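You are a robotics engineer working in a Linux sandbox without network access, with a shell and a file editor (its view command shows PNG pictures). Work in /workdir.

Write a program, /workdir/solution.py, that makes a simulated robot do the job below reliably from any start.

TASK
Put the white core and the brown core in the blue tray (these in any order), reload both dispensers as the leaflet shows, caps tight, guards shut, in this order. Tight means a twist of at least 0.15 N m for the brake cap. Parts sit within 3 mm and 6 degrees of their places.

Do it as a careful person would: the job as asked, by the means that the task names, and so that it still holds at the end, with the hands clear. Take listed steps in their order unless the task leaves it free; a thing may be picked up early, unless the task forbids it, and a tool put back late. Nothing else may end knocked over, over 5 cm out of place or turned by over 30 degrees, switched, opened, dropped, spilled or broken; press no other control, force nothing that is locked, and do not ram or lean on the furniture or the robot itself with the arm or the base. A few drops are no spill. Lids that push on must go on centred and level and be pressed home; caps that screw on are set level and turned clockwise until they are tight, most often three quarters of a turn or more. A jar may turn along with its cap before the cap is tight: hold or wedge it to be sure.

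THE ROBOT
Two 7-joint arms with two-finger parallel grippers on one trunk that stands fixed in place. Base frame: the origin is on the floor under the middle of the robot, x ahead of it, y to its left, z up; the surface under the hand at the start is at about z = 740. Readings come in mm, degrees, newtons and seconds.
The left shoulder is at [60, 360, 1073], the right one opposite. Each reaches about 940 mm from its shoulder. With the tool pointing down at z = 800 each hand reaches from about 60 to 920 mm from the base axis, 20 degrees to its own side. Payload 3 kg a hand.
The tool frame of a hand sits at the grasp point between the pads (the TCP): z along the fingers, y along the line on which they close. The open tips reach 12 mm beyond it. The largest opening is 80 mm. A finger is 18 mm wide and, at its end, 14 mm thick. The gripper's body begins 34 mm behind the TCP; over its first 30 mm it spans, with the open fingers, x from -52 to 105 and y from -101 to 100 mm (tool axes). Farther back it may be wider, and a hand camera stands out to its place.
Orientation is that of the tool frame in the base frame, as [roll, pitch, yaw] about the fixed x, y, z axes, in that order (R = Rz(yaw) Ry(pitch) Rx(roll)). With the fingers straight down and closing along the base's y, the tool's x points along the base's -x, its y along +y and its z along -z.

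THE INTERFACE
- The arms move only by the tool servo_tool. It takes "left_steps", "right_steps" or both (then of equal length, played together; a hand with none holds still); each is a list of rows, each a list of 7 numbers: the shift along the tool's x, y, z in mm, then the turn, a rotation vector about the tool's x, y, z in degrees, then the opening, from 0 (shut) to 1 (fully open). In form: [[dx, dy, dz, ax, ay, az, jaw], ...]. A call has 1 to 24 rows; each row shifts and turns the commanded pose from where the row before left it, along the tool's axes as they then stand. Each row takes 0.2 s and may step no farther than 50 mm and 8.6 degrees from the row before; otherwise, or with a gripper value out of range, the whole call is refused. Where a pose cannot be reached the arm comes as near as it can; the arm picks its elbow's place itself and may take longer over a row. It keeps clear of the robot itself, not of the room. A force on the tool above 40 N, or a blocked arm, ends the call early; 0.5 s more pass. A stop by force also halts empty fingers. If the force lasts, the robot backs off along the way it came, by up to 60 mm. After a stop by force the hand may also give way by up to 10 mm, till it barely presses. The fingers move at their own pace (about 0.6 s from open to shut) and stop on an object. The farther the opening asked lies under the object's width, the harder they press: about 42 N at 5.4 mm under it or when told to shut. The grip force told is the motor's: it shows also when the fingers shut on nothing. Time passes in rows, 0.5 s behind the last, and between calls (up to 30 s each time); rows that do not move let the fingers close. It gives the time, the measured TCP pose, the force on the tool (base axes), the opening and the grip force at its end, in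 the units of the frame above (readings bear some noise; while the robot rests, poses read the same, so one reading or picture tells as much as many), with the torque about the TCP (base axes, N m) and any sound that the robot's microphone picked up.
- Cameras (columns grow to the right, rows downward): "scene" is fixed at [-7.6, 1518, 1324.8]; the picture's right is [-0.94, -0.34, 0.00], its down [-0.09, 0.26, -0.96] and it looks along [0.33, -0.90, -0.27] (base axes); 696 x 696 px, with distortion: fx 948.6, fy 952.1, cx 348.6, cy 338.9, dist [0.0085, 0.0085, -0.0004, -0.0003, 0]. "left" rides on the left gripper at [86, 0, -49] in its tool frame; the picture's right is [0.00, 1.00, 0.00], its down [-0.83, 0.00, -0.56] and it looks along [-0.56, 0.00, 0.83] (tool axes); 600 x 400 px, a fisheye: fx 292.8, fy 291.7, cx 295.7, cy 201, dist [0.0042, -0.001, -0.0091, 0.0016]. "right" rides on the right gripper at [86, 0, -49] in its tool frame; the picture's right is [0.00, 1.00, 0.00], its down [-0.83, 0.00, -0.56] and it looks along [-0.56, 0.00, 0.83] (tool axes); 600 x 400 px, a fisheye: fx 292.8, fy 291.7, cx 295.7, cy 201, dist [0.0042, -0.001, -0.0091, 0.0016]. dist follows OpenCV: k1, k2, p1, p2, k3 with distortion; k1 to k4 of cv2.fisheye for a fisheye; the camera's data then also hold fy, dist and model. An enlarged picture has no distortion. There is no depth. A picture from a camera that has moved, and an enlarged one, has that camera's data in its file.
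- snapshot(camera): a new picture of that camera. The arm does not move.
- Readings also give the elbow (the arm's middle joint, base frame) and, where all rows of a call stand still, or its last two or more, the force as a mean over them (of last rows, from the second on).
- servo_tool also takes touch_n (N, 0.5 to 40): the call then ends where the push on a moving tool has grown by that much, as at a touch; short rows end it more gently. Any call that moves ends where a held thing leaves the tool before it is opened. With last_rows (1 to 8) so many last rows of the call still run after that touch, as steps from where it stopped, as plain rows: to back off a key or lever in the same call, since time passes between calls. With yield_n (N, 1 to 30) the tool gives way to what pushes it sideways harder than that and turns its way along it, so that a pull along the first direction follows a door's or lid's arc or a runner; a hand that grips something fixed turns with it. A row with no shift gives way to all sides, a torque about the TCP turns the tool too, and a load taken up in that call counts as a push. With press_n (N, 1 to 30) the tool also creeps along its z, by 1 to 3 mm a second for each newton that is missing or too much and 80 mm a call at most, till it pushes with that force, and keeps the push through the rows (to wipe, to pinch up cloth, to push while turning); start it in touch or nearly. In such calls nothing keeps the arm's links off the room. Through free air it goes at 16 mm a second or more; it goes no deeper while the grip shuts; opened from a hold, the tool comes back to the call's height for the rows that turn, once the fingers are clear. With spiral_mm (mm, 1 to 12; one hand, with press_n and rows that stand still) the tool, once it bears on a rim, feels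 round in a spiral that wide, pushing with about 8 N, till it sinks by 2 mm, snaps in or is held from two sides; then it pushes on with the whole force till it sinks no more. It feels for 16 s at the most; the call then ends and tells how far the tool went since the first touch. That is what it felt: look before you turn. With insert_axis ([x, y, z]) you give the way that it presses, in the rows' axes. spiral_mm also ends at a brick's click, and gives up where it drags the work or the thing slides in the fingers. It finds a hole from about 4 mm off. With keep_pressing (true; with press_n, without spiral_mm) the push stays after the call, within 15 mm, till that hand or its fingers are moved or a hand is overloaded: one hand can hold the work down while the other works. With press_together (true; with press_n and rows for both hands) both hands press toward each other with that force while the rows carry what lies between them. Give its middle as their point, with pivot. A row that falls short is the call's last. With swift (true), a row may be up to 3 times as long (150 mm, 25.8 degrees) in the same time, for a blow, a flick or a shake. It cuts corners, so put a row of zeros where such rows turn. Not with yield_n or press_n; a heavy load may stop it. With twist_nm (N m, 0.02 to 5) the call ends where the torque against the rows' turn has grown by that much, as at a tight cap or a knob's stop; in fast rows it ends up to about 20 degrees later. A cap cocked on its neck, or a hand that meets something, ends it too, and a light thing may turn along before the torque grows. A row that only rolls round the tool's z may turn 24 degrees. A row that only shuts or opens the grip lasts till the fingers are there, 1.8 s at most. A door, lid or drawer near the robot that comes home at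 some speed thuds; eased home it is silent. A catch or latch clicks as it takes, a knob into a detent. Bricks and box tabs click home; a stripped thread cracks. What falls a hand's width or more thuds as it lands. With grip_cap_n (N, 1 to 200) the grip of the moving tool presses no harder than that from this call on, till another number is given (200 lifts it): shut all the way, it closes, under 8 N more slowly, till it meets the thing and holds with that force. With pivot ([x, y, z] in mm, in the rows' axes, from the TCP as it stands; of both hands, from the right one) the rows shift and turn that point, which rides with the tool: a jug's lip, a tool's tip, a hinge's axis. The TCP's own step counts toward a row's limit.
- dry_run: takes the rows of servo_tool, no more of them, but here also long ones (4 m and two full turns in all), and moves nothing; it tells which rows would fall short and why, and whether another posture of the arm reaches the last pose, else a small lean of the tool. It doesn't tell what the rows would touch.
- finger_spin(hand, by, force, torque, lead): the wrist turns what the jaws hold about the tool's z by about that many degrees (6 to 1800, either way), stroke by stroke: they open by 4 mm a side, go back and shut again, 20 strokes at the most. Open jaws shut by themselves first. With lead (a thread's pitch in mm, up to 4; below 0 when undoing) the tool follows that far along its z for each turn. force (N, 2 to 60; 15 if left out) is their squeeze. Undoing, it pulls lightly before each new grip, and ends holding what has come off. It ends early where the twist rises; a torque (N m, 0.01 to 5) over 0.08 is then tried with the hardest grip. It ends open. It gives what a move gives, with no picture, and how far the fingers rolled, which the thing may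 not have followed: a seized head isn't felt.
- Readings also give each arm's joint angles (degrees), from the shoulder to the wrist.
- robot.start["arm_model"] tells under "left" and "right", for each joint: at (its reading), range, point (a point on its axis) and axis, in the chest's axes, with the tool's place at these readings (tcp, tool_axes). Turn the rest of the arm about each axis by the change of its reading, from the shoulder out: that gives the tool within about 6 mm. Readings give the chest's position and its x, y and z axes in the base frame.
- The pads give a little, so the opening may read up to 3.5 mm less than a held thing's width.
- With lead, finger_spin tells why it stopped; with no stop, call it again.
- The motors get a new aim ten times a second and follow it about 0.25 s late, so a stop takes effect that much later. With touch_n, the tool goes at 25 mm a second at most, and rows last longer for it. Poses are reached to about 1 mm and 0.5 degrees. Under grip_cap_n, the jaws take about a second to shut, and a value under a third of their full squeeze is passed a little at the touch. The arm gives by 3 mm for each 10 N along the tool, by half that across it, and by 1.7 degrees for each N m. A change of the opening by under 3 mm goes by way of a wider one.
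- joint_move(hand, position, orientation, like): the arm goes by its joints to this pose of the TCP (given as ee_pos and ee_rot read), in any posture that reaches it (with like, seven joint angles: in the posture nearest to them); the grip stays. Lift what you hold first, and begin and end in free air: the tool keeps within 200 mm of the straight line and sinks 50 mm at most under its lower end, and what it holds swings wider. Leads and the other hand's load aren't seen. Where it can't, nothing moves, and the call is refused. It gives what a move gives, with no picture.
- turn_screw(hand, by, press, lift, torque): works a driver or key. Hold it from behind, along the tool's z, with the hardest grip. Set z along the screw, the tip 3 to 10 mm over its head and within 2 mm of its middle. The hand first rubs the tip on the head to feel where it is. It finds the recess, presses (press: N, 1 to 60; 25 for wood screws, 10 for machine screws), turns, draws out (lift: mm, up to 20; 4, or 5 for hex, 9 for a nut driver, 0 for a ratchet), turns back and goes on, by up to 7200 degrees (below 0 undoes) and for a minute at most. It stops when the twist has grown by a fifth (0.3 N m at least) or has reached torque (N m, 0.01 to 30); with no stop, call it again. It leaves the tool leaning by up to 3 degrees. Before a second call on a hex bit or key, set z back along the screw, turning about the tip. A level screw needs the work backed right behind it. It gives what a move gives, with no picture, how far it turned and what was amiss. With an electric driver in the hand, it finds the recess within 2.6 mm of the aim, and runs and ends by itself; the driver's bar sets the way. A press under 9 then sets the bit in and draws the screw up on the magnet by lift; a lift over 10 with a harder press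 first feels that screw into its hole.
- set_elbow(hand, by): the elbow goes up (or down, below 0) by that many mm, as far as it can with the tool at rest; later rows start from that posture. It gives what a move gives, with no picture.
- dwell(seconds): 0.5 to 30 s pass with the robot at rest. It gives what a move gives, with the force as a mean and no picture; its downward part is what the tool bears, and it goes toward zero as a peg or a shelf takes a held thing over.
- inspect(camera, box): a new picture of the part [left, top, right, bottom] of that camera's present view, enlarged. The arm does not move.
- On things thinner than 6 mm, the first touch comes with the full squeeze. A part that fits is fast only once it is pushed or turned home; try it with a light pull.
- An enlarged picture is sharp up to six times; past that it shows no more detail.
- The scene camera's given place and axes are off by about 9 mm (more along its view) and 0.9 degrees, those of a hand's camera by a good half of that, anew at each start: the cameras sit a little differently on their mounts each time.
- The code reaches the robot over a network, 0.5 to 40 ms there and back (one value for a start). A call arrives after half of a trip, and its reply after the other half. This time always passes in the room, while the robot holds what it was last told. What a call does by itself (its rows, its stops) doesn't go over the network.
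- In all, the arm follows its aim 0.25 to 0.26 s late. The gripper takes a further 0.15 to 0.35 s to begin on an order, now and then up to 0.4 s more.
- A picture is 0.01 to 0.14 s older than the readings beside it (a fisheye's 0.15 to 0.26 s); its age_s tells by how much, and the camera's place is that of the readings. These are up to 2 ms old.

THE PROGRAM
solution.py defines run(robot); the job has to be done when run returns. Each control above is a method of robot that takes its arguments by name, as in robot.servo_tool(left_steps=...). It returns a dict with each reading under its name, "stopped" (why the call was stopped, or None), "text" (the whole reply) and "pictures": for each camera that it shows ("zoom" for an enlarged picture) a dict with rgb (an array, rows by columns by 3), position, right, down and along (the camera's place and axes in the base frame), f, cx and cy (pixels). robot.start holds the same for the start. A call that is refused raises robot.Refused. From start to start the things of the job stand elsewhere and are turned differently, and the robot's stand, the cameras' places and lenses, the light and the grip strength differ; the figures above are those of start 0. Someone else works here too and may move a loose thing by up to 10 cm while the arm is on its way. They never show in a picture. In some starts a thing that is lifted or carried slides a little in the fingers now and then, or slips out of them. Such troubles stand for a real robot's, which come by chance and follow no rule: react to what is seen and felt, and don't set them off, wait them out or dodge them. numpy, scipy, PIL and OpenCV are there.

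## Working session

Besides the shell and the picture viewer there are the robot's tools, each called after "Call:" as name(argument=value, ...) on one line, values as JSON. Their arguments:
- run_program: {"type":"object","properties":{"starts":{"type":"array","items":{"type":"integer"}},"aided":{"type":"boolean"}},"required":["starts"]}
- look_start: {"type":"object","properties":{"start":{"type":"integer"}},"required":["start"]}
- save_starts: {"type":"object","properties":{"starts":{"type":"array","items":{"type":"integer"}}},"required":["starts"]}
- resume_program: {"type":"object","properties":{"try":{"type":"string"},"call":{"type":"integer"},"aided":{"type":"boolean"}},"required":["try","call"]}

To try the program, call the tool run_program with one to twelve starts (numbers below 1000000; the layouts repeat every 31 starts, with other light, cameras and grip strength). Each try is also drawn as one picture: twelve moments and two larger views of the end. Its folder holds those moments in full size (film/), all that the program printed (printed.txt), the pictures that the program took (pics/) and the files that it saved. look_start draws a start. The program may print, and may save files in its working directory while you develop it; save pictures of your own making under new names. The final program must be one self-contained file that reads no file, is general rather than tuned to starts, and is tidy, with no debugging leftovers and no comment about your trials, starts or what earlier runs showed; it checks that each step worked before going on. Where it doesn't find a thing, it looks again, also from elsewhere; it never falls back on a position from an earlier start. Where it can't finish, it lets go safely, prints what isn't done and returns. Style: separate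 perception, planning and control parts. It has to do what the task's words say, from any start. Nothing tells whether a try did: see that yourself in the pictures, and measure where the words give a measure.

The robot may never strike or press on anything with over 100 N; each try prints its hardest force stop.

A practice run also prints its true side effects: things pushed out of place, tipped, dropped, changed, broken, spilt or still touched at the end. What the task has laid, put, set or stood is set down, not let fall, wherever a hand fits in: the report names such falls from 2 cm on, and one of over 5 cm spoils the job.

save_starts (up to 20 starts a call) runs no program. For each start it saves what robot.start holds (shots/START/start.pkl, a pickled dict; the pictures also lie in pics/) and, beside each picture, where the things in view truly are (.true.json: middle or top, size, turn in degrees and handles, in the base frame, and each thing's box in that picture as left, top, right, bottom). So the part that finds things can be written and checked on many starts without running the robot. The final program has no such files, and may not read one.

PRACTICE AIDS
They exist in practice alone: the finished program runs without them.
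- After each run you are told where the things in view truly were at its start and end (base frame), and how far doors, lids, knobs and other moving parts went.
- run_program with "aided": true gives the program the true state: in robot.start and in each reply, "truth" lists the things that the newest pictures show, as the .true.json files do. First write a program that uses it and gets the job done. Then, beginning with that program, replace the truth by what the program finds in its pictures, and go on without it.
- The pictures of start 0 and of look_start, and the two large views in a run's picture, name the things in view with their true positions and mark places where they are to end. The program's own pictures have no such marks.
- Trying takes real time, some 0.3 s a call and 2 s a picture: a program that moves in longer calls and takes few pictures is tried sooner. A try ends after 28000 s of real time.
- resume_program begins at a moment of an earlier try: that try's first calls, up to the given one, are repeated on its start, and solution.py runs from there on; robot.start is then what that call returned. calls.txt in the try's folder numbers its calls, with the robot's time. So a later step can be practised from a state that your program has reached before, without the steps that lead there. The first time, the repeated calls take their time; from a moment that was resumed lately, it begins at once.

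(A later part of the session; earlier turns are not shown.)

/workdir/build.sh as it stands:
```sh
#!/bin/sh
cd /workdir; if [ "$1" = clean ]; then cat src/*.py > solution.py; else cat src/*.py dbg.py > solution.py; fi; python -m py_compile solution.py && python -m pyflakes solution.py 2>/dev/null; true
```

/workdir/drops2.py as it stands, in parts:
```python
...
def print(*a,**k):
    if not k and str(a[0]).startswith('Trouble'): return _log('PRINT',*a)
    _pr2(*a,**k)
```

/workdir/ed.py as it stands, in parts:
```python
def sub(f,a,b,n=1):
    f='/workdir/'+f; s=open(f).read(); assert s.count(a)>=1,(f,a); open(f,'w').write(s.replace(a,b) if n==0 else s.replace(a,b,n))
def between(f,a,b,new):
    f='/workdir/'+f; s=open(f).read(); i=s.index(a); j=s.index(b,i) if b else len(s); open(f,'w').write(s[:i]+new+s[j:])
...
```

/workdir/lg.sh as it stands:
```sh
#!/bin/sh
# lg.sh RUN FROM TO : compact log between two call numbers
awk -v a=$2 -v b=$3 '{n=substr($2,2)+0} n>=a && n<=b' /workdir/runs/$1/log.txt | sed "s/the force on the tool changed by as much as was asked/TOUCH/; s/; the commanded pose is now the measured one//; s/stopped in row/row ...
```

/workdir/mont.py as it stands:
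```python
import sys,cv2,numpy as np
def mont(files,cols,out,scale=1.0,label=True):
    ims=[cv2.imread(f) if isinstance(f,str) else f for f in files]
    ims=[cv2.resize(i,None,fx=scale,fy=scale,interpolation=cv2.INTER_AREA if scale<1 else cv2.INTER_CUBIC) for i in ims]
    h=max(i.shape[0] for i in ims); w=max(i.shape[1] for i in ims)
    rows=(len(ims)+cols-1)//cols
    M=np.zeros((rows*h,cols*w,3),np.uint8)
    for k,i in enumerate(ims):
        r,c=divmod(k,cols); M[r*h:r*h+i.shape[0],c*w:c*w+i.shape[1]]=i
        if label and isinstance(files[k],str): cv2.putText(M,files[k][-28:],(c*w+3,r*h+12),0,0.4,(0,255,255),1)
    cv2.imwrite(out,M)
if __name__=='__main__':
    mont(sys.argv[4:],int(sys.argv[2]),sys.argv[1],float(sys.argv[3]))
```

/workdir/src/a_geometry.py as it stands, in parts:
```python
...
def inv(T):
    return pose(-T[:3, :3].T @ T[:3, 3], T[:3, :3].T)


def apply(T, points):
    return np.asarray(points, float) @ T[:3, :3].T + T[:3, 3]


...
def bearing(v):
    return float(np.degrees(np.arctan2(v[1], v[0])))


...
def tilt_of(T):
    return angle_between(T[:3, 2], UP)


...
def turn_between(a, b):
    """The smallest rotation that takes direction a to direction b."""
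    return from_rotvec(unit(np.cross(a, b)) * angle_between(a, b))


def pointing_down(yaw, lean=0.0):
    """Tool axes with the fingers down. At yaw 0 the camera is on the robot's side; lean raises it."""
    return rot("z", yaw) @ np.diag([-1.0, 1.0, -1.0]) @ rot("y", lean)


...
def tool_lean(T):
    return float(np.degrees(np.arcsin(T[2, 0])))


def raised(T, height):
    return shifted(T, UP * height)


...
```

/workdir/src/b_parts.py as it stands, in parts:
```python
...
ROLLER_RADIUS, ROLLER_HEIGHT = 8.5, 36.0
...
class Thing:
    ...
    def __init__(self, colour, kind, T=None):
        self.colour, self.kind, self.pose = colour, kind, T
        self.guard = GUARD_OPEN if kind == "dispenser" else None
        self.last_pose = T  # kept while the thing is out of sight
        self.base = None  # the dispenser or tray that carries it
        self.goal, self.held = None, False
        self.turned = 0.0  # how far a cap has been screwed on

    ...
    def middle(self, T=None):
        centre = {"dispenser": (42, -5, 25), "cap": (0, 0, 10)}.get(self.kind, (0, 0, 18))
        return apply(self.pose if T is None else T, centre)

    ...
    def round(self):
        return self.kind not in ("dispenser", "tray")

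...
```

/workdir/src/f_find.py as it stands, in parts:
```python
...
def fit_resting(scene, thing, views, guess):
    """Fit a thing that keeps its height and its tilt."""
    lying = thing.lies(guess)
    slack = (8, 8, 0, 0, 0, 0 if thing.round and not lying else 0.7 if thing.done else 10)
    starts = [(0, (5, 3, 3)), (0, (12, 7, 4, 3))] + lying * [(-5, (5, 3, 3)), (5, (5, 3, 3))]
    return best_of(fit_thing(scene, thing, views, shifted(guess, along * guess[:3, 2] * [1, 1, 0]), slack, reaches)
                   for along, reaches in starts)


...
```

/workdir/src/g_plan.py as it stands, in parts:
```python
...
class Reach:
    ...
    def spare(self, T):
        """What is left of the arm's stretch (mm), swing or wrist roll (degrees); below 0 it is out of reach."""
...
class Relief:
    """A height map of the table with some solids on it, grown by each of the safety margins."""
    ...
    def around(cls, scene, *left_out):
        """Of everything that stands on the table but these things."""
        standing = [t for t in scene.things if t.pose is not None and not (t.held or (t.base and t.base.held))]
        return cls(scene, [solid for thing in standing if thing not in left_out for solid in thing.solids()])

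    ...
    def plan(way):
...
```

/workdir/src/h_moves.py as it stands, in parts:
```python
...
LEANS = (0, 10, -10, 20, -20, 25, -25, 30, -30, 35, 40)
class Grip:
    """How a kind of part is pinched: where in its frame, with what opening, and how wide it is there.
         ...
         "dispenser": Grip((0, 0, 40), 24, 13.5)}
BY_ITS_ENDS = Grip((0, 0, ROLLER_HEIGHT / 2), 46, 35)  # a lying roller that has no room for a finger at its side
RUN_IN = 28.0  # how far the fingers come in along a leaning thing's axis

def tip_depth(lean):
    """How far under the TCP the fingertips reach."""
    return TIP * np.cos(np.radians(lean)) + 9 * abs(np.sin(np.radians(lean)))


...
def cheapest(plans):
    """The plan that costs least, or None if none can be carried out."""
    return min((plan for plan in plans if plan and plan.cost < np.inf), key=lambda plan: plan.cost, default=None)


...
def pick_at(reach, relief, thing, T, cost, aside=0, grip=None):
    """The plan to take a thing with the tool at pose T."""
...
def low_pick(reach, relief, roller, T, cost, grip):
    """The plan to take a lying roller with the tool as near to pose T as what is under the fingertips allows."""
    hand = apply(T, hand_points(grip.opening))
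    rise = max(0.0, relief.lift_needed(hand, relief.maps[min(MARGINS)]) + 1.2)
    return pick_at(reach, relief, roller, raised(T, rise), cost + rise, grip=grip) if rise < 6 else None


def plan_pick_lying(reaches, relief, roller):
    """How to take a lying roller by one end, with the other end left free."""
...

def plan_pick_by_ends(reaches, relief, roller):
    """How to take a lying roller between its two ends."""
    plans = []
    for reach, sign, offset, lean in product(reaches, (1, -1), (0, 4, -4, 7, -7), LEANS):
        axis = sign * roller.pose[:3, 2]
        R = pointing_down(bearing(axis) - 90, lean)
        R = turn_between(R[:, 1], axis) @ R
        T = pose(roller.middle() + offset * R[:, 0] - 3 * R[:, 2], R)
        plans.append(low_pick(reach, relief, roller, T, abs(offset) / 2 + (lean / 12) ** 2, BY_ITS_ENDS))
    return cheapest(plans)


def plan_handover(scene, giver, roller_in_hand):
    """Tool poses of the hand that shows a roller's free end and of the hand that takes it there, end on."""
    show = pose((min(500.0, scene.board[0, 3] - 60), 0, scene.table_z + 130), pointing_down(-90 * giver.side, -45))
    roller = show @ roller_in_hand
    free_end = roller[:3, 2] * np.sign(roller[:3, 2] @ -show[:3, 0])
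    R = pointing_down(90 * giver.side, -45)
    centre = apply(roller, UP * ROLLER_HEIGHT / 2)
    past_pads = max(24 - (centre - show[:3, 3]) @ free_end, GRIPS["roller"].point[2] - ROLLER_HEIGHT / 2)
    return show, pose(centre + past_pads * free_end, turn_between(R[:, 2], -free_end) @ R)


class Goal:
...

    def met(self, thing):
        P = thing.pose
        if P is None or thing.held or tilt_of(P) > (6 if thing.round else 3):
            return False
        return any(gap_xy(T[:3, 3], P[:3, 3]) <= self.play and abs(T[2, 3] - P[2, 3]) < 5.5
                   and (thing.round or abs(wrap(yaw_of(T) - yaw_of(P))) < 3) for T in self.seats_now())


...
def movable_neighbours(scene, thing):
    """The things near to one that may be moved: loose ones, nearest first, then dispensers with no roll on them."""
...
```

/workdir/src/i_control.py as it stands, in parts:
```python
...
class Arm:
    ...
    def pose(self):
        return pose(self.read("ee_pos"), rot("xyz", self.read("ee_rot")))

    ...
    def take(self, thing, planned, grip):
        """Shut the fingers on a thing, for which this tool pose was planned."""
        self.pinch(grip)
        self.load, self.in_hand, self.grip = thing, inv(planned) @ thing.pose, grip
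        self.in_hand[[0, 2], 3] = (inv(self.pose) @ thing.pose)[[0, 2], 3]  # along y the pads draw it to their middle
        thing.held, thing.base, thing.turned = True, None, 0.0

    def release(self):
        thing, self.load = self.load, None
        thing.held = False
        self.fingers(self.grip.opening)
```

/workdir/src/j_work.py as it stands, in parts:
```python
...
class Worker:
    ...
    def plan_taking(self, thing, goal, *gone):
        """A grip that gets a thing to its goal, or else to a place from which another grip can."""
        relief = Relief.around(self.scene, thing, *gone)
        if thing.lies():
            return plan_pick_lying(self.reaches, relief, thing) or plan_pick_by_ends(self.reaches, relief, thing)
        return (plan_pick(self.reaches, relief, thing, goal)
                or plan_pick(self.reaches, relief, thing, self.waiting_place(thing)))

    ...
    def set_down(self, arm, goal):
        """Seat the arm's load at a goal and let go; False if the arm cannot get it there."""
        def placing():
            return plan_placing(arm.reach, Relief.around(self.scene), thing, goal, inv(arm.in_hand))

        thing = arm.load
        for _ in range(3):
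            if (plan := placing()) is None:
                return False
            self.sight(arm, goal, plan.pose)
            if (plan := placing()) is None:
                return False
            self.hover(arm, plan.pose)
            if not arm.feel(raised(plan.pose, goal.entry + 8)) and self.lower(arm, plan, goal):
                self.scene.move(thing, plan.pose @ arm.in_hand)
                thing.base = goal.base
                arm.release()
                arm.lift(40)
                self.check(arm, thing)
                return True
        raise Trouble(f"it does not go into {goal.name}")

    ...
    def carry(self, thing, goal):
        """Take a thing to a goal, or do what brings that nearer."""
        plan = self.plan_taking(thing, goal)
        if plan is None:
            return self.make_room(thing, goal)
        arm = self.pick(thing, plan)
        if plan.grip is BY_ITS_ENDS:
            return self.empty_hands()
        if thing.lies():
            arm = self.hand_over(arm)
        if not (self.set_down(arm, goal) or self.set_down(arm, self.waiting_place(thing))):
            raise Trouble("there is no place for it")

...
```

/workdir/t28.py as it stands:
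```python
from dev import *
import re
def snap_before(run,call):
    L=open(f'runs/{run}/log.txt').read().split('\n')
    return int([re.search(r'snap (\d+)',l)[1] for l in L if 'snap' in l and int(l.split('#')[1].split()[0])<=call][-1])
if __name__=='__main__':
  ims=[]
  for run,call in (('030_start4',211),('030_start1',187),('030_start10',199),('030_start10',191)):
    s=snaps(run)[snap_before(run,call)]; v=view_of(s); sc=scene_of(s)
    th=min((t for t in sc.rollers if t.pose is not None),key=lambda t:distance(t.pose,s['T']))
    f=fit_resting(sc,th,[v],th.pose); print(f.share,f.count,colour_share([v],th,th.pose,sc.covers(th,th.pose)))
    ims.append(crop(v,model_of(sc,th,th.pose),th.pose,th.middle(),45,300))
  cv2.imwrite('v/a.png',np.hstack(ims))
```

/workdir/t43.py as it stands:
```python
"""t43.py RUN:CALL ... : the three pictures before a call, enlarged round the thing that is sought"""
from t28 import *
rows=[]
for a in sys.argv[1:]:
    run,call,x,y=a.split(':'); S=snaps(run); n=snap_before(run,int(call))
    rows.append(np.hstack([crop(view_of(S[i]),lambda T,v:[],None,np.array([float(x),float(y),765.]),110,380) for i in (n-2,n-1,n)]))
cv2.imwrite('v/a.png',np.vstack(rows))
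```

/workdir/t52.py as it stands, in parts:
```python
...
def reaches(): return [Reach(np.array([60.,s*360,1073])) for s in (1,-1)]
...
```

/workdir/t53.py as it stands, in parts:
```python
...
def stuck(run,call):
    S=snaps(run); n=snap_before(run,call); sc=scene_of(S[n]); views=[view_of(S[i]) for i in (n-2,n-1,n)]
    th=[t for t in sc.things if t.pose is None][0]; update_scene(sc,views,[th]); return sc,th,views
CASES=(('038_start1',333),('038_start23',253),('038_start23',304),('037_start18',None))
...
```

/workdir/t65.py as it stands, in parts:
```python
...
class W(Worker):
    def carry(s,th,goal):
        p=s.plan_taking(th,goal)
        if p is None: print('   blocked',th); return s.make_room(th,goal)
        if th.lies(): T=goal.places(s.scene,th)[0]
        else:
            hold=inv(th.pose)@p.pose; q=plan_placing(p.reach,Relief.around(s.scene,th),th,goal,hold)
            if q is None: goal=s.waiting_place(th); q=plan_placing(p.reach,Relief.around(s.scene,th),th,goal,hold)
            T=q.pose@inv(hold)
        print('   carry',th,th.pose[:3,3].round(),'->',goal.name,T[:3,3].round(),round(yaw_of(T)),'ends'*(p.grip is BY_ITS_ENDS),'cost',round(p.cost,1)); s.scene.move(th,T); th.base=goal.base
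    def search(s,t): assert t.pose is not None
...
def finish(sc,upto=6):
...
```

View /workdir/v/a.png

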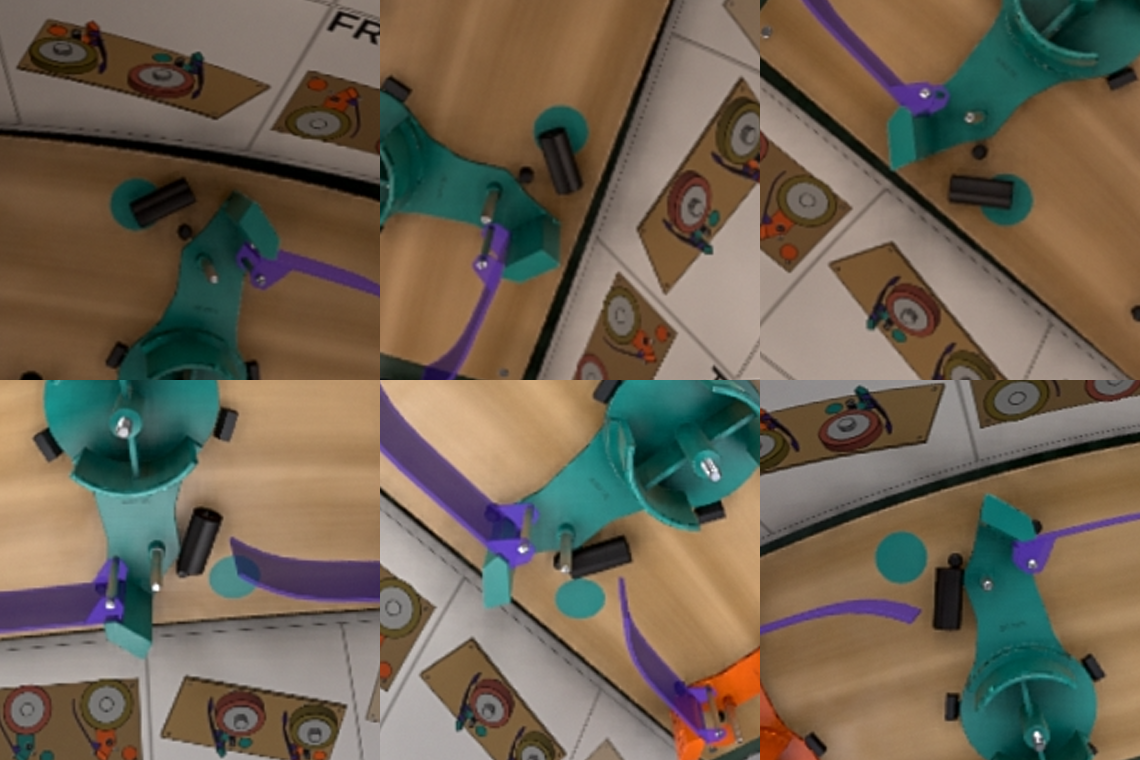

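```bash
cd /workdir && export OMP_NUM_THREADS=1 OPENBLAS_NUM_THREADS=1 && cat > t70.py <<'E'
from t65 import *
for run,call in (('041_start91',281),('041_start83',225)):
    sc,th,views=stuck(run,call); print(run,th.middle(),apply(inv(sc.board),th.middle()),round(bearing(th.pose[:3,2])),[(str(t),t.done) for t in movable_neighbours(sc,th)])
    for gone in ([],sc.dispensers[:1],sc.dispensers[1:],sc.dispensers):
        rel=Relief.around(sc,th,*gone); out=[]
        for reach,sign,turn,offset,lean in product(reaches(),(1,-1),range(-45,46,15),(0,5,-5,10,-10),LEANS):
            axis=sign*th.pose[:3,2]
            R=pointing_down(bearing(axis)+turn,lean)
            T=pose(th.middle()+offset*axis-3*R[:,2],R)
            if reach.spare(T)<0: continue
            op=27+round(18*abs(np.tan(np.radians(turn)))+17/np.cos(np.radians(turn))-17)
            p=low_pick(reach,rel,th,T,0,Grip((0,0,18),op,16))
            if p and p.cost<np.inf: out.append((abs(turn),round(p.cost,1),turn,offset,lean,sign,int(reach.side)))
        print('  ',[str(g) for g in gone],len(out),sorted(out)[:4], bool(plan_pick_lying(reaches(),rel,th)),bool(plan_pick_by_ends(reaches(),rel,th)))
E
python t70.py
```

```text
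041_start91 [762.65  -0.93 760.98] [119.6   33.71   8.5 ] 126 [('the teal dispenser', False)]
   [] 0 [] False False
   ['the teal dispenser'] 57 [(30, np.float64(8.9), 30, -10, 30, 1, -1), (30, np.float64(8.9), 30, 10, -30, -1, -1), (30, np.float64(8.9), 30, 10, -30, -1, 1), (30, np.float64(9.1), 30, -10, 25, 1, -1)] False False
   ['the orange dispenser'] 0 [] False False
   ['the teal dispenser', 'the orange dispenser'] 57 [(30, np.float64(8.9), 30, -10, 30, 1, -1), (30, np.float64(8.9), 30, 10, -30, -1, -1), (30, np.float64(8.9), 30, 10, -30, -1, 1), (30, np.float64(9.1), 30, -10, 25, 1, -1)] False False
041_start83 [875.66 -57.84 760.65] [82.66 27.12  8.5 ] 159 [('the teal dispenser', False), ('the orange dispenser', False)]
   [] 0 [] False False
   ['the teal dispenser'] 14 [(45, np.float64(9.1), 45, -10, -25, -1, -1), (45, np.float64(9.1), 45, 10, 25, 1, -1), (45, np.float64(9.1), 45, 10, 40, 1, -1), (45, np.float64(9.2), 45, 10, 30, 1, -1)] False False
   ['the orange dispenser'] 0 [] False False
   ['the teal dispenser', 'the orange dispenser'] 41 [(0, np.float64(8.7), 0, 10, 40, 1, -1), (15, np.float64(6.8), 15, 10, 40, 1, -1), (15, np.float64(7.4), 15, 5, 40, 1, -1), (15, np.float64(7.4), 15, 10, 35, 1, -1)] False False
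```

```bash
cd /workdir && ./lg.sh 041_start70 356 700 150 | grep "see the black\|see the teal\|see the orange\| > carry\|make_room\|PRINT\|DROP" | grep -v " ! " | cut -c1-150 | awk '{k=$3$4$5$6$7$8; if(k!=p) print; p=k}' | head -70
```

```text
 710.2 #356 see the orange dispenser: [692.3 154.7 752. ] yaw 0.1 tilt 0.0 guard 72 | err [-0.5 -0.2 -5. ] true tilt 0 yaw err 0.1 moved [0.2 0.1 0. ]
 710.2 #356 DROP the black roller [784.6 148.9 866.6]
 714.7 #358 PRINT Trouble: ethe black roller
 732.7 #368 see the black roller: [742. 153.9 760.5] yaw 31.3 tilt 90.0 | err [-0.6 0.3 -3.5] true tilt 90 
 732.7 #368 > carry the black roller its place on the pin
 732.7 #368 > make_room the black roller its place on the pin
 732.7 #368 > carry the orange dispenser a free place
 758.9 #372 see the orange dispenser: [692.5 154.4 752. ] yaw 0.0 tilt 0.0 guard 71 | err [-0.3 -0.5 -5. ] true tilt 0 yaw err 0.0 moved [ 0.2 -0.2 0.
 790.2 #391 see the orange dispenser: [ 523.4 -257. 739.8] yaw 0.3 tilt 0.0 guard 71 | err [-0.4 0.2 -5.2] true tilt 0 yaw err 0.3 moved [-0.6 -0. 0. 
 790.2 #391 PRINT Working on: the orange dispenser into its nest
 790.2 #391 > carry the black roller a free place
 800.6 #395 see the black roller: NONE 
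 800.6 #395 PRINT Trouble: things are not where they were
 824.0 #405 see the black roller: NONE 
 866.5 #424 see the black roller: [ 604. -239.8 752.2] yaw 126.7 tilt 88.4 | err [-0.6 0.2 0.7] true tilt 90 
 866.5 #424 > carry the orange dispenser its nest
 892.3 #429 see the orange dispenser: [ 523.5 -256.9 739.8] yaw -0.1 tilt 0.0 guard 71 | err [-0.3 -0. -5.2] true tilt 0 yaw err -0.1 moved [0. 0.1 0.
 922.4 #446 see the orange dispenser: [693.1 154.6 752. ] yaw 0.2 tilt 0.0 guard 71 | err [-0.7 -0.3 -5. ] true tilt 0 yaw err 0.2 moved [-0.1 -0.4 0.
 922.4 #446 PRINT Working on: a roller onto the orange dispenser
 922.4 #446 > carry the black roller its place on the pin
 934.6 #451 see the black roller: NONE 
 934.6 #451 PRINT Trouble: things are not where they were
 955.2 #460 see the black roller: NONE 
 997.3 #480 see the black roller: [742.3 153.4 763.9] yaw 114.2 tilt 88.8 | err [-0.2 -0.5 0.2] true tilt 90 
 997.3 #480 > carry the black roller its place on the pin
 997.3 #480 > make_room the black roller its place on the pin
 997.3 #480 > carry the orange dispenser a free place
1019.9 #485 see the orange dispenser: [692.8 154.5 752. ] yaw 0.1 tilt 0.0 guard 71 | err [-1. -0.4 -5. ] true tilt 0 yaw err 0.1 moved [-0.2 -0. 0. ]
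1051.8 #504 see the orange dispenser: [ 523.9 -257.6 739.8] yaw 0.1 tilt 0.0 guard 71 | err [-0.9 0.5 -5.2] true tilt 0 yaw err 0.1 moved [-0.1 -0.6 0
1051.8 #504 PRINT Working on: the orange dispenser into its nest
1051.8 #504 > carry the black roller a free place
1062.2 #508 see the black roller: NONE 
1062.2 #508 PRINT Trouble: things are not where they were
1085.4 #518 see the black roller: NONE 
1125.7 #537 see the black roller: [ 604.6 -241. 752. ] yaw 122.9 tilt 89.4 | err [ 0.1 -0.2 0.2] true tilt 90 
1125.7 #537 > carry the orange dispenser its nest
1147.8 #542 see the orange dispenser: [ 523.6 -257.5 739.8] yaw -0.2 tilt 0.0 guard 71 | err [-1.2 0.3 -5.2] true tilt 0 yaw err -0.2 moved [-0.2 0.1 
1176.5 #559 see the orange dispenser: [693.1 155.5 752. ] yaw 0.2 tilt 0.0 guard 71 | err [-0.7 0.6 -5. ] true tilt 0 yaw err 0.2 moved [-0.1 0.4 0. ]
1176.5 #559 PRINT Working on: a roller onto the orange dispenser
1176.5 #559 > carry the black roller its place on the pin
1189.1 #564 see the black roller: NONE 
1189.1 #564 PRINT Trouble: things are not where they were
1211.0 #573 see the black roller: NONE 
1255.1 #593 see the black roller: [743. 154.7 763.7] yaw 116.4 tilt 89.5 | err [-0.4 0.6 -0.2] true tilt 90 
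1255.1 #593 > carry the black roller its place on the pin
1255.1 #593 > make_room the black roller its place on the pin
1255.1 #593 > carry the orange dispenser a free place
1277.1 #599 see the orange dispenser: [693.4 155.6 752. ] yaw -0.1 tilt 0.0 guard 71 | err [-0.4 0.5 -5. ] true tilt 0 yaw err -0.1 moved [0.3 0.1 0. 
1285.1 #604 DROP the orange dispenser [ 545.2 -159.9 872.5]
1291.8 #606 PRINT Trouble: ethe orange dispenser
1315.8 #618 see the orange dispenser: [ 536.2 -220.5 750.5] yaw -7.7 tilt 7.0 guard 65 | err [-0.9 0.8 -5.3] true tilt 8 yaw err 1.3 
1315.8 #618 PRINT Working on: the orange dispenser into its nest
1315.8 #618 > carry the black roller a free place
1330.7 #622 see the black roller: NONE 
1330.7 #622 PRINT Trouble: things are not where they were
1354.0 #632 see the black roller: NONE 
1396.9 #651 see the black roller: [ 600.4 -239.2 758.5] yaw 79.4 tilt 86.8 | err [-0.1 -0.6 0.5] true tilt 94 
1396.9 #651 > carry the orange dispenser its nest
1424.1 #656 see the orange dispenser: [ 536.7 -220.2 750.5] yaw -7.9 tilt 7.0 guard 65 | err [-0.5 0.9 -5.3] true tilt 8 yaw err 1.1 moved [0.5 0.3 0.
1452.9 #672 see the orange dispenser: [692.7 155.2 752. ] yaw 0.1 tilt 0.0 guard 65 | err [-1.1 0.3 -5. ] true tilt 0 yaw err 0.1 moved [-0.4 0.2 0. ]
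1452.9 #672 PRINT Working on: a roller onto the orange dispenser
1452.9 #672 > carry the black roller its place on the pin
1465.4 #677 see the black roller: NONE 
1465.4 #677 PRINT Trouble: things are not where they were
1487.0 #686 see the black roller: NONE 
```

```bash
cd /workdir && export OMP_NUM_THREADS=1 OPENBLAS_NUM_THREADS=1 && ./lg.sh 041_start70 686 730 150 | grep "see the black\| > carry\|make_room\|PRINT\|DROP" | head -8; python t43.py 041_start70:368:742:154 041_start70:460:742:154
```

```text
1487.0 #686 see the black roller: NONE 
1534.3 #706 see the black roller: [771.2 179.7 764.6] yaw -27.0 tilt 89.5 | err [-0.6 -0.5 0.7] true tilt 90 
1534.3 #706 > carry the black roller its place on the pin
1562.5 #711 see the black roller: [771.5 180.3 764.6] yaw -27.7 tilt 89.5 | err [-0.5 0.1 0.7] true tilt 90 moved [0.4 0.6 0. ]
1598.1 #729 see the black roller: [581.4 95.6 748.3] yaw 63.8 tilt 90.0 | err [ 0.4 -0.3 0.3] true tilt 90 
1598.1 #729 > carry the black roller its place on the pin
```

View /workdir/v/a.png

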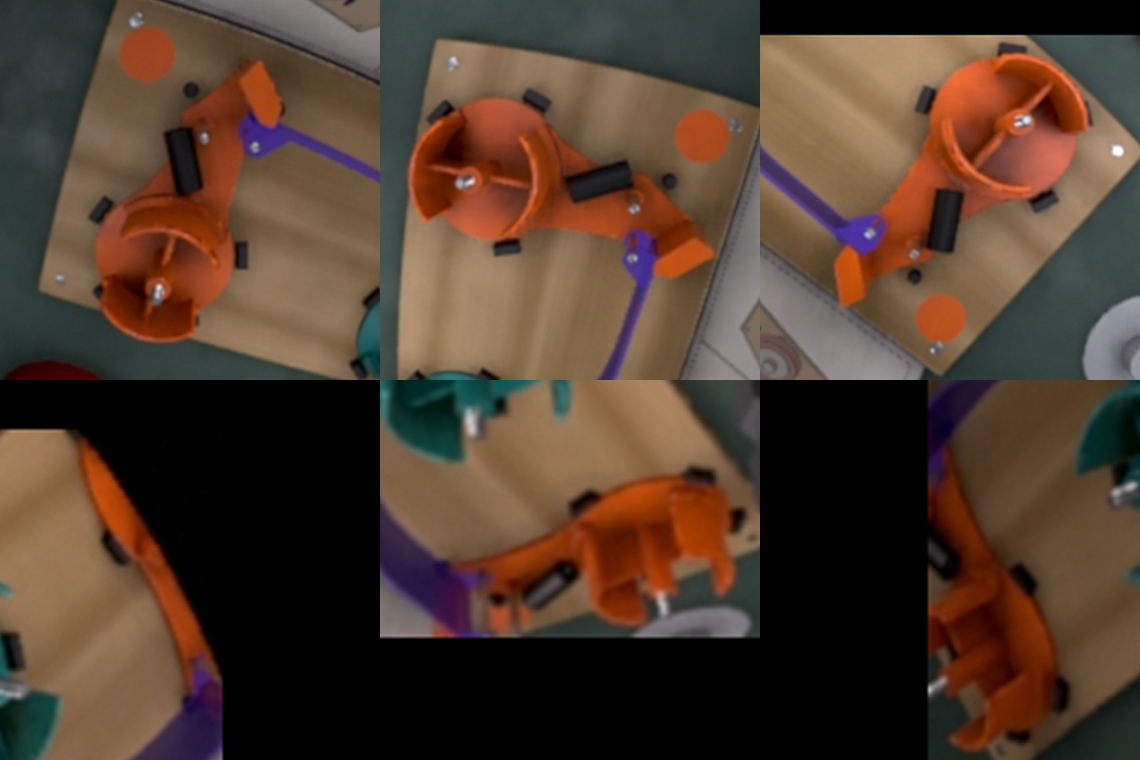

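```bash
cd /workdir && export OMP_NUM_THREADS=1 OPENBLAS_NUM_THREADS=1 && cat > t70.py <<'E'
from t65 import *
for run,call in (('041_start70',368),('041_start70',480)):
    if call==368: sc,th,views=stuck(run,call)
    else: th.pose=raised(th.pose,3.7)
    print(run,th.middle(),apply(inv(sc.board),th.middle()),round(bearing(th.pose[:3,2])),[(str(t),t.done) for t in movable_neighbours(sc,th)])
    for gone in ([],sc.dispensers[:1]):
        rel=Relief.around(sc,th,*gone); out=[]
        for reach,sign,turn,offset,lean in product(reaches(),(1,-1),range(-45,46,15),(0,5,-5,10,-10),LEANS):
            axis=sign*th.pose[:3,2]
            R=pointing_down(bearing(axis)+turn,lean)
            T=pose(th.middle()+offset*axis-3*R[:,2],R)
            if reach.spare(T)<0: continue
            op=27+round(18*abs(np.tan(np.radians(turn)))+17/np.cos(np.radians(turn))-17)
            p=low_pick(reach,rel,th,T,0,Grip((0,0,18),op,16))
            if p and p.cost<np.inf: out.append((abs(turn),round(float(p.cost),1),turn,offset,lean,sign,int(reach.side)))
        print('  ',[str(g) for g in gone],len(out),sorted(out)[:4], bool(plan_pick_lying(reaches(),rel,th)),bool(plan_pick_by_ends(reaches(),rel,th)))
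E
python t70.py
```

```text
041_start70 [757.37 163.29 760.5 ] [ 64.24 198.3    8.5 ] 31 [('the orange dispenser', False), ('the teal dispenser', False)]
   [] 0 [] False False
   ['the teal dispenser'] 0 [] False False
041_start70 [757.37 163.29 764.2 ] [ 64.24 198.3   12.2 ] 31 [('the orange dispenser', False), ('the teal dispenser', False)]
   [] 40 [(15, 6.8, -15, -10, 0, 1, 1), (15, 6.9, -15, 10, 0, -1, 1), (15, 7.2, -15, -10, -10, 1, 1), (15, 7.4, -15, -5, 0, 1, 1)] False False
   ['the teal dispenser'] 40 [(15, 6.8, -15, -10, 0, 1, 1), (15, 6.9, -15, 10, 0, -1, 1), (15, 7.2, -15, -10, -10, 1, 1), (15, 7.4, -15, -5, 0, 1, 1)] False False
```

```bash
cd /workdir && export OMP_NUM_THREADS=1 OPENBLAS_NUM_THREADS=1 && cp -r src src_0830 && cat ed.py && cat > e59.py <<'E'
from ed import *
sub(H,'''BY_ITS_ENDS = Grip((0, 0, ROLLER_HEIGHT / 2), 46, 35)  # a lying roller that has no room for a finger at its side
''','''# For a lying roller in a tight spot, by its angle to the pads: by its ends, or askew so that the pinch turns it.
AWKWARD_GRIPS = {turn: Grip((0, 0, ROLLER_HEIGHT / 2), min(27 + abs(turn) / 2, 46), 35 if turn == 90 else 16)
                 for turn in (90, 0, 15, -15, 30, -30)}
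''')
between(H,'def plan_pick_by_ends(','def plan_handover(','''def plan_pick_awkward(reaches, relief, roller):
    """How to take a lying roller in any way that gets it out of where it is."""
    plans = []
    for (turn, grip), sign, offset, lean in product(AWKWARD_GRIPS.items(), (1, -1), (0, 5, -5, 10, -10), LEANS):
        axis = sign * roller.pose[:3, 2]
        R, along = pointing_down(bearing(axis) - turn, lean), axis
        if turn == 90:
            R = turn_between(R[:, 1], axis) @ R
            along = 0.7 * R[:, 0]
        T = pose(roller.middle() + offset * along - 3 * R[:, 2], R)
        cost = abs(offset) / 3 + (lean / 12) ** 2 + abs(turn) % 90 / 5
        plans += [low_pick(reach, relief, roller, T, cost, grip) for reach in reaches if reach.spare(T) > 0]
    return cheapest(plans)


''')
sub(J,'plan_pick_by_ends(self','plan_pick_awkward(self')
sub(J,'if plan.grip is BY_ITS_ENDS:','if plan.grip in AWKWARD_GRIPS.values():')
sub(F,'''    slack = (8, 8, 0, 0, 0, 0 if thing.round and not lying else 0.7 if thing.done else 10)
''','''    rise = 3 if lying and len(views) > 1 else 0  # a roller may lie on a dispenser's thin plate
    slack = (8, 8, rise, 0, 0, 0 if thing.round and not lying else 0.7 if thing.done else 10)
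''')
sub(B,'''        self.goal, self.held = None, False
''','''        self.goal, self.held, self.fell = None, False, False
''')
sub(I,'''thing.held, thing.base, thing.turned = True, None, 0.0''','''thing.held, thing.fell, thing.base, thing.turned = True, False, None, 0.0''')
sub(J,'''                arm.release()
                thing.pose = None
''','''                arm.release()
                thing.pose, thing.fell = None, dropped
''')
sub(H,'''    def met(self, thing):
        P = thing.pose
        if P is None or thing.held or tilt_of(P) > (6 if thing.round else 3):
''','''    def met(self, thing):
        """Whether a thing sits here; one that only fell into a loose seat still has to be set down in it."""
        P = thing.pose
        if P is None or thing.held or (thing.fell and not self.snug) or tilt_of(P) > (6 if thing.round else 3):
''')
E
python e59.py && sed -i 's/p.grip is BY_ITS_ENDS/p.grip in AWKWARD_GRIPS.values()/' t65.py && grep -n "BY_ITS_ENDS\|by_ends" *.py src/*.py | grep -v "^e[0-9]\|^solution\|^t[0-9]" ; sed -n '/^def snaps/,$p' dev.py; cat > t70.py <<'E'
from t65 import *
for run,call in (('041_start70',368),('041_start91',281),('041_start83',225))+CASES[:3]:
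    sc,th,views=stuck(run,call); print(run,call,th.middle(),round(tilt_of(th.pose))); finish(sc)
E
python t70.py
```

```text
def sub(f,a,b,n=1):
    f='/workdir/'+f; s=open(f).read(); assert s.count(a)>=1,(f,a); open(f,'w').write(s.replace(a,b) if n==0 else s.replace(a,b,n))
def between(f,a,b,new):
    f='/workdir/'+f; s=open(f).read(); i=s.index(a); j=s.index(b,i) if b else len(s); open(f,'w').write(s[:i]+new+s[j:])
A,B,C,D,E,F,G,H,I,J=['src/'+n+'.py' for n in 'a_geometry b_parts c_view d_edges e_looks f_find g_plan h_moves i_control j_work'.split()]
def snaps(run):
    out=[]
    with open(f'/workdir/runs/{run}/snaps.pkl','rb') as f:
        while True:
            try: out.append(pickle.load(f))
            except EOFError: return out
def view_of(s,mount=None):
    p=dict(s['pic']); p['rgb']=cv2.imdecode(p['png'],1); return View(p,s['T'],s['mount'] if mount is None else mount,s['w'])
def scene_of(s):
    sc=Scene(s['state']['board'])
    for t,d in zip(sc.things,s['state']['things']):
        t.pose,t.guard,t.held=d['pose'],d['guard'],d['held']; t.last_pose=d.get('last',t.pose); t.base=None if d['base'] is None else sc.things[d['base']]
    return sc
def first_views(run):
    S=snaps(run); L=open(f'/workdir/runs/{run}/log.txt').read().split('\n')
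    n=sum('snap ' in l for l in L[:next(i for i,l in enumerate(L) if ' see ' in l)])
    mount={s['side']:s['mount'] for s in S[n:]}
    return Scene(S[n]['state']['board']),[view_of(s,mount[s['side']]) for s in S[:n]],S
041_start70 368 [757.68 163.35 763.14] 90
   carry the black roller [742. 154. 763.] -> its place on the pin [779. 158. 764.] 0 ends cost 13.2
   cpu 0
041_start91 281 [762.71  -1.   760.27] 90
   blocked the black roller
   carry the teal dispenser [644. -35. 752.] -> a free place [ 476. -257.  740.] 0  cost 1.0
   carry the black roller [773. -16. 760.] -> a free place [ 630. -126.  752.] 0 ends cost 28.1
   carry the teal dispenser [ 476. -257.  740.] -> its nest [643. -35. 752.] 0  cost 0.9
   carry the orange dispenser [520. 450. 740.] -> its nest [643. 155. 752.] 0  cost 3.5
   carry the black roller [ 630. -126.  752.] -> its place on the pin [730. -31. 764.] 102  cost 1.5
   carry the black roller [629.  66. 752.] -> its place on the pin [730. 159. 764.] 90  cost 1.5
   cpu 5
041_start83 225 [875.88 -57.56 759.58] 90
   blocked the black roller
Trouble: no hand can get at itTraceback (most recent call last):
  File "/workdir/t70.py", line 3, in <module>
    sc,th,views=stuck(run,call); print(run,call,th.middle(),round(tilt_of(th.pose))); finish(sc)
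                                                                                      ~~~~~~^^^^
  File "/workdir/t65.py", line 23, in finish
    try: work_through(w,steps[:upto])
         ~~~~~~~~~~~~^^^^^^^^^^^^^^^^
  File "/workdir/src/j_work.py", line 477, in work_through
    worker.find_strays()
    ~~~~~~~~~~~~~~~~~~^^
  File "/workdir/src/j_work.py", line 132, in find_strays
    self.search(thing)
    ~~~~~~~~~~~^^^^^^^
  File "/workdir/t65.py", line 15, in search
    def search(s,t): assert t.pose is not None
                            ^^^^^^^^^^^^^^^^^^
AssertionError
```

```bash
cd /workdir && export OMP_NUM_THREADS=1 OPENBLAS_NUM_THREADS=1 && cat > e60.py <<'E'
from ed import *
sub(H,'''    return pick_at(reach, relief, roller, raised(T, rise), cost + rise, grip=grip) if rise < 6 else None
''','''    if rise > tip_depth(tool_lean(T)) - 6:
        return None
    return pick_at(reach, relief, roller, raised(T, rise), cost + rise, grip=grip)
''')
E
python e60.py && python t70.py
```

```text
041_start70 368 [757.68 163.35 763.14] 90
   carry the black roller [742. 154. 763.] -> its place on the pin [779. 158. 764.] 0 ends cost 13.2
   cpu 0
041_start91 281 [762.71  -1.   760.27] 90
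   blocked the black roller
   carry the teal dispenser [644. -35. 752.] -> a free place [ 476. -257.  740.] 0  cost 1.0
   carry the black roller [773. -16. 760.] -> a free place [ 630. -126.  752.] 0 ends cost 18.0
   carry the teal dispenser [ 476. -257.  740.] -> its nest [643. -35. 752.] 0  cost 0.9
   carry the orange dispenser [520. 450. 740.] -> its nest [643. 155. 752.] 0  cost 3.5
   carry the black roller [ 630. -126.  752.] -> its place on the pin [730. -31. 764.] 102  cost 1.5
   carry the black roller [629.  66. 752.] -> its place on the pin [730. 159. 764.] 90  cost 1.5
   cpu 6
041_start83 225 [875.88 -57.56 759.58] 90
   blocked the black roller
   carry the teal dispenser [793. -85. 752.] -> a free place [604. 207. 740.] 0  cost 1.4
   carry the black roller [893. -64. 760.] -> a free place [694.   2. 740.] 0 ends cost 27.0
   carry the teal dispenser [604. 207. 740.] -> its nest [793. -85. 752.] 0  cost 1.4
   carry the black roller [694.   2. 740.] -> its place on the pin [880. -81. 764.] 90  cost 28.6
   carry the black roller [ 565. -142.  740.] -> its place on the pin [881. 108. 764.] 42  cost 21.1
   cpu 8
038_start1 333 [764.16  53.23 759.88] 90
   blocked the black roller
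   carry the teal dispenser [696.  15. 752.] -> a free place [ 516. -193.  740.] 0  cost 0.4
   carry the black roller [779.  43. 760.] -> a free place [590. 106. 740.] 0 ends cost 13.2
   carry the teal dispenser [ 516. -193.  740.] -> its nest [693.  15. 752.] 0  cost 0.4
   carry the black roller [590. 106. 740.] -> its place on the pin [780.  19. 764.] 42  cost 2.4
   carry the black roller [ 473. -241.  740.] -> its place on the pin [780. 209. 764.] -60  cost 2.9
   cpu 5
038_start23 253 [729.06 -59.27 764.09] 90
   carry the black roller [735. -76. 764.] -> its place on the pin [731. -82. 765.] 0 ends cost 12.3
   carry the black roller [ 478. -400.  740.] -> its place on the pin [731. 108. 765.] 6  cost 11.0
   cpu 3
038_start23 304 [708.91  74.43 762.85] 90Traceback (most recent call last):
  File "/workdir/t70.py", line 3, in <module>
    sc,th,views=stuck(run,call); print(run,call,th.middle(),round(tilt_of(th.pose))); finish(sc)
                                                                                      ~~~~~~^^^^
  File "/workdir/t65.py", line 23, in finish
    try: work_through(w,steps[:upto])
         ~~~~~~~~~~~~^^^^^^^^^^^^^^^^
  File "/workdir/src/j_work.py", line 477, in work_through
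    worker.find_strays()
    ~~~~~~~~~~~~~~~~~~^^
  File "/workdir/src/j_work.py", line 132, in find_strays
    self.search(thing)
    ~~~~~~~~~~~^^^^^^^
  File "/workdir/t65.py", line 15, in search
    def search(s,t): assert t.pose is not None
                            ^^^^^^^^^^^^^^^^^^
AssertionError
```

```bash
cd /workdir && ./build.sh && for r in 041_start91:281 041_start83:225 041_start70:368; do n=${r#*:}; grep -n "" runs/${r%:*}/calls.txt | sed -n "$((n-2)),$((n+1))p" | cut -c1-150; done; ls runs | grep -i "resum" | head; cat dbg.py | head -60
```

```text
279:279 523.4 s servo_tool
280:280 524.5 s dwell
281:281 524.5 s snapshot
282:282 532.2 s servo_tool
223:223 428.6 s servo_tool
224:224 429.7 s dwell
225:225 429.7 s snapshot
226:226 440.1 s servo_tool
366:366 731.7 s servo_tool
367:367 732.7 s dwell
368:368 732.8 s snapshot
369:369 755.5 s servo_tool


# ------------------------------------------------------------------ development log
import pickle as _pk, time as _tm, traceback as _tb, copy as _cp
np.set_printoptions(precision=1, suppress=True, linewidth=250)
class _D: t=0.0; truth=None; n=0; calls=0; worker=None; depth=0
def _log(*a):
    with open('log.txt','a') as f: print(f'{_D.t:6.1f} #{_D.calls:<4}'+' '*_D.depth,*a,file=f)
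_NAME={'dispenser':'{} hand dispenser','core':'{} core','roll':'{} refill roll','cap':'brake cap','roller':'pressure roller','tray':'scrap tray'}
def _err(th):
    if th.pose is None: return f'{th}: NONE'
    s=f'{th}: {th.pose[:3,3]} yaw {yaw_of(th.pose):.1f} tilt {tilt_of(th.pose):.1f}'+(f' guard {th.guard:.0f}' if th.guard is not None else '')
    c={'dispenser':(44.2,0,25),'cap':(0,0,11.5),'tray':(0,0,15),'roll':(0,0,17.5)}.get(th.kind,(0,0,18)); p=apply(th.pose,c)
    L=[t for t in _D.truth or [] if t['name']==_NAME[th.kind].format(th.colour)]
    if L:
        t=min(L,key=lambda t:gap_xy(t.get('centre',t.get('top')),p)); q=np.array(t.get('centre',t.get('top')),float)
        s+=f" | err {p-q} true tilt {t.get('tilt')}"+(f" yaw err {wrap(yaw_of(th.pose)-t['yaw']-90):.1f}" if th.kind=='dispenser' else '')
    return s
_call=Rig.call
def _c(self,control,**a):
    _D.calls+=1
    try: return _call(self,control,**a)
    finally:
        r=self.reading; _D.t=r['time']; _D.truth=r.get('truth',_D.truth)
        side=a.get('hand') or ('left' if 'left_steps' in a else 'right')
        o={k:v for k,v in a.items() if not k.endswith('steps') and k!='hand'}
        if control!='dwell': _log('.',side[0].upper(),control[:5],len(a.get(side+'_steps',[])),o or '',np.array(r[side+'_ee_pos']),np.array(r[side+'_ee_rot']),'F',np.array(r[side+'_contact_force']),'w',r[side+'_width'],'J',np.array(r[side+'_joint angles'])[:3].astype(int),r['stopped'] or '',r['text'].split('time:')[0] if control=='finger_spin' else '',*[l for l in r['text'].split('\n') if 'sound' in l.lower() or 'heard' in l.lower() or 'microphone' in l.lower()])
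Rig.call=_c
def _snap(self):
    self.rig.call('dwell',seconds=0.5); _D.calls+=1
    r=self.rig.robot.snapshot(camera=self.side); picture=r['pictures'][self.side]; _D.truth=r.get('truth',_D.truth)
    v=View(picture,self.pose,self.mount,self.width); v.n=_D.n
    sc=_D.worker.scene
    state=sc and dict(board=sc.board,things=[dict(pose=t.pose,guard=t.guard,held=t.held,done=t.done,last=t.last_pose,base=None if t.base is None else sc.things.index(t.base)) for t in sc.things])
    pic={k:x for k,x in picture.items() if k!='rgb'}; pic['png']=cv2.imencode('.png',np.asarray(picture['rgb']))[1]
    with open('snaps.pkl','ab') as f: _pk.dump(dict(pic=pic,T=self.pose,mount=self.mount,w=self.width,side=self.side,state=state,truth=r.get('truth'),t=_D.t),f)
    _log('snap',_D.n,self.side); _D.n+=1
    return v
Arm.snapshot=_snap
def _wrap(name):
    f=getattr(Worker,name)
    def g(self,*a,**k):
        _D.worker=self
        _log('>',name,*[x.side if isinstance(x,Arm) else x.name if isinstance(x,Goal) else f'[cost {x.cost:.1f} spare {x.reach.spare(x.pose):.0f} in {len(x.way_in)} open {x.opening}]' if isinstance(x,Plan) and hasattr(x,'reach') else f'[cost {x.cost:.1f} {x.pose[:3,3]} above {x.above}]' if isinstance(x,Plan) else x[:3,3] if isinstance(x,np.ndarray) and x.shape==(4,4) else x for x in a]); _D.depth+=1
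        try:
            r=f(self,*a,**k)
            if isinstance(r,bool): _log('=',name,r)
            return r
        except (Trouble,Lost) as e: _log('!',name,type(e).__name__,e); raise
        finally: _D.depth-=1
    setattr(Worker,name,g)
for _n in 'get_bearings carry pick hand_over make_room set_down lower put_aside empty_hands tighten push_guard look_at_guard'.split():
    if hasattr(Worker,_n): _wrap(_n)
_us=update_scene
def update_scene(scene,views,wanted=(),**k):
    t0=_tm.process_time(); was={t:t.pose for t in scene.things}
    r=_us(scene,views,wanted,**k)
    for t in scene.things:
        if t in wanted or (t.pose is not was[t]): _log('see' if t in wanted else 'SEE-OTHER',_err(t),'' if t.pose is None or was[t] is None else f'moved {t.pose[:3,3]-was[t][:3,3]}')
    if _tm.process_time()-t0>3: _log('cpu',round(_tm.process_time()-t0,1))
```

Call:
resume_program(try="041_start83", call=224, aided=true)

```text
start 83: the program ran to its end; ended at 1629 s after 562 calls; force stops 0; side effects: spent core was dropped, not set down; white core was let fall 7 cm into its place; picture: runs/042_start83/film.png
truly, at the start (base frame, mm): white core middle [616.0, 223.0, 770.0], turned 117.0 degrees; scrap tray top [890.0, -408.0, 744.0], turned -70.0 degrees; brown core middle [663.0, -420.0, 770.0], turned -122.0 degrees; orange hand dispenser middle [661.0, 229.0, 770.0], turned -83.0 degrees; pressure roller middle [801.0, 77.0, 770.0], turned -51.0 degrees; yellow refill roll middle [654.0, -100.0, 757.0], turned 90.0 degrees; teal hand dispenser middle [687.0, -382.0, 770.0], turned -32.0 degrees; pressure roller middle [565.0, -142.0, 758.0], turned -103.0 degrees; red refill roll middle [606.0, 59.0, 757.0], turned 96.0 degrees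; brake cap middle [790.0, 385.0, 751.0], turned 20.0 degrees; brake cap middle [902.0, 258.0, 751.0], turned 79.0 degrees; teal hand dispenser guard middle [783.0, -383.0, 770.0], turned to 70.0 degrees (shut 14.0, open 70.0); orange hand dispenser guard middle [722.0, 153.0, 770.0], turned to 70.0 degrees (shut 14.0, open 70.0); blue tray middle [890.0, -408.0, 755.0], turned -70.0 degrees
truly, at the end (base frame, mm): white core middle [870.0, -367.0, 762.0], turned 99.0 degrees; scrap tray top [890.0, -408.0, 744.0], turned -70.0 degrees; brown core middle [904.0, -454.0, 762.0], turned -116.0 degrees; orange hand dispenser middle [837.0, 105.0, 782.0], turned -90.0 degrees; pressure roller middle [880.0, -82.0, 781.0], turned -10.0 degrees; yellow refill roll middle [792.0, 106.0, 781.0], turned 83.0 degrees; teal hand dispenser middle [838.0, -86.0, 782.0], turned -90.0 degrees; pressure roller middle [879.0, 109.0, 781.0], turned -61.0 degrees; red refill roll middle [793.0, -85.0, 781.0], turned -91.0 degrees; brake cap middle [792.0, 105.0, 810.0], turned 146.0 degrees; brake cap middle [793.0, -86.0, 810.0], turned 42.0 degrees
truly, parts that move: teal hand dispenser guard turns from 14 (shut) to 70 (open) degrees: 70 at the start, 4.8 to 74.9 on the way, 4.8 at the end; orange hand dispenser guard turns from 14 (shut) to 70 (open) degrees: 70 at the start, 4.9 to 72.6 on the way, 4.9 at the end; light switch rocker turns from -7 (shut) to 7 (open) degrees: 7 at the start, 7 to 7 on the way, 7 at the end
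Trouble: things are not where they were
All done.
time 1629 calls 562 pictures 70
```

```bash
cd /workdir && ./lg.sh 042_start83 40 200 170 | grep "see the black\| > carry\|> pick\|make_room\|PRINT\|put_aside\|hand_over" | cut -c1-170 | head -40
```

```text
 514.9 #50 see the black roller: [ 565.2 -142. 740.1] yaw 0.0 tilt 0.0 | err [0.2 0. 0.1] true tilt 0 
 514.9 #50 see the black roller: [893.3 -64.1 760. ] yaw 159.5 tilt 90.0 | err [0.4 0.2 0. ] true tilt 90 
 572.0 #67 PRINT Working on: the white core into the tray
 572.0 #67 PRINT Working on: the brown core into the tray
 572.0 #67 PRINT Working on: the teal dispenser into its nest
 572.0 #67 PRINT Working on: the orange dispenser into its nest
 572.0 #67 PRINT Working on: a roller onto the teal dispenser
 572.0 #67 > carry the black roller its place on the pin
 572.0 #67 > make_room the black roller its place on the pin
 572.0 #67 > carry the teal dispenser a free place
 572.0 #67 > pick the teal dispenser [cost 1.4 spare 29 in 1 open 24]
 610.5 #88 PRINT Working on: the teal dispenser into its nest
 610.5 #88 > carry the black roller a free place
 610.5 #88 > make_room the black roller a free place
 610.5 #88 > carry the orange dispenser a free place
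 610.5 #88 > pick the orange dispenser [cost 1.0 spare 20 in 1 open 24]
 654.3 #112 > carry the black roller a free place
 654.3 #112 > pick the black roller [cost 21.2 spare 3 in 1 open 34.5]
 669.0 #117 see the black roller: [893. -63.5 760. ] yaw 161.2 tilt 90.0 | err [-0. -0.7 0. ] true tilt 90 moved [-0.2 0.6 0. ]
 677.1 #122 > put_aside right
 722.7 #141 see the black roller: [711.8 9.5 748.3] yaw 122.6 tilt 90.0 | err [ 0.1 -0.3 0.3] true tilt 90 
 722.7 #141 > carry the black roller a free place
 722.7 #141 > pick the black roller [cost 6.4 spare 70 in 1 open 27]
 733.0 #145 see the black roller: NONE 
 733.0 #145 PRINT Trouble: things are not where they were
 755.3 #157 see the black roller: [699.6 -16.6 749.2] yaw 122.2 tilt 90.0 | err [0. 0.7 1.2] true tilt 90 
 755.3 #157 > carry the black roller a free place
 755.3 #157 > pick the black roller [cost 1.1 spare 65 in 1 open 27]
 765.1 #161 see the black roller: [698.9 -16. 749.2] yaw 121.9 tilt 90.0 | err [-0.6 1.3 1.2] true tilt 90 moved [-0.7 0.5 0. ]
 773.6 #166 > hand_over left
 825.0 #192 see the black roller: [691.4 2.8 740.1] yaw 156.0 tilt 0.0 | err [ 0.4 -0.2 0.1] true tilt 0 moved [-2.6 0.8 0. ]
 825.0 #192 > carry the teal dispenser its nest
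 825.0 #192 > pick the teal dispenser [cost 1.4 spare 28 in 1 open 24]
```

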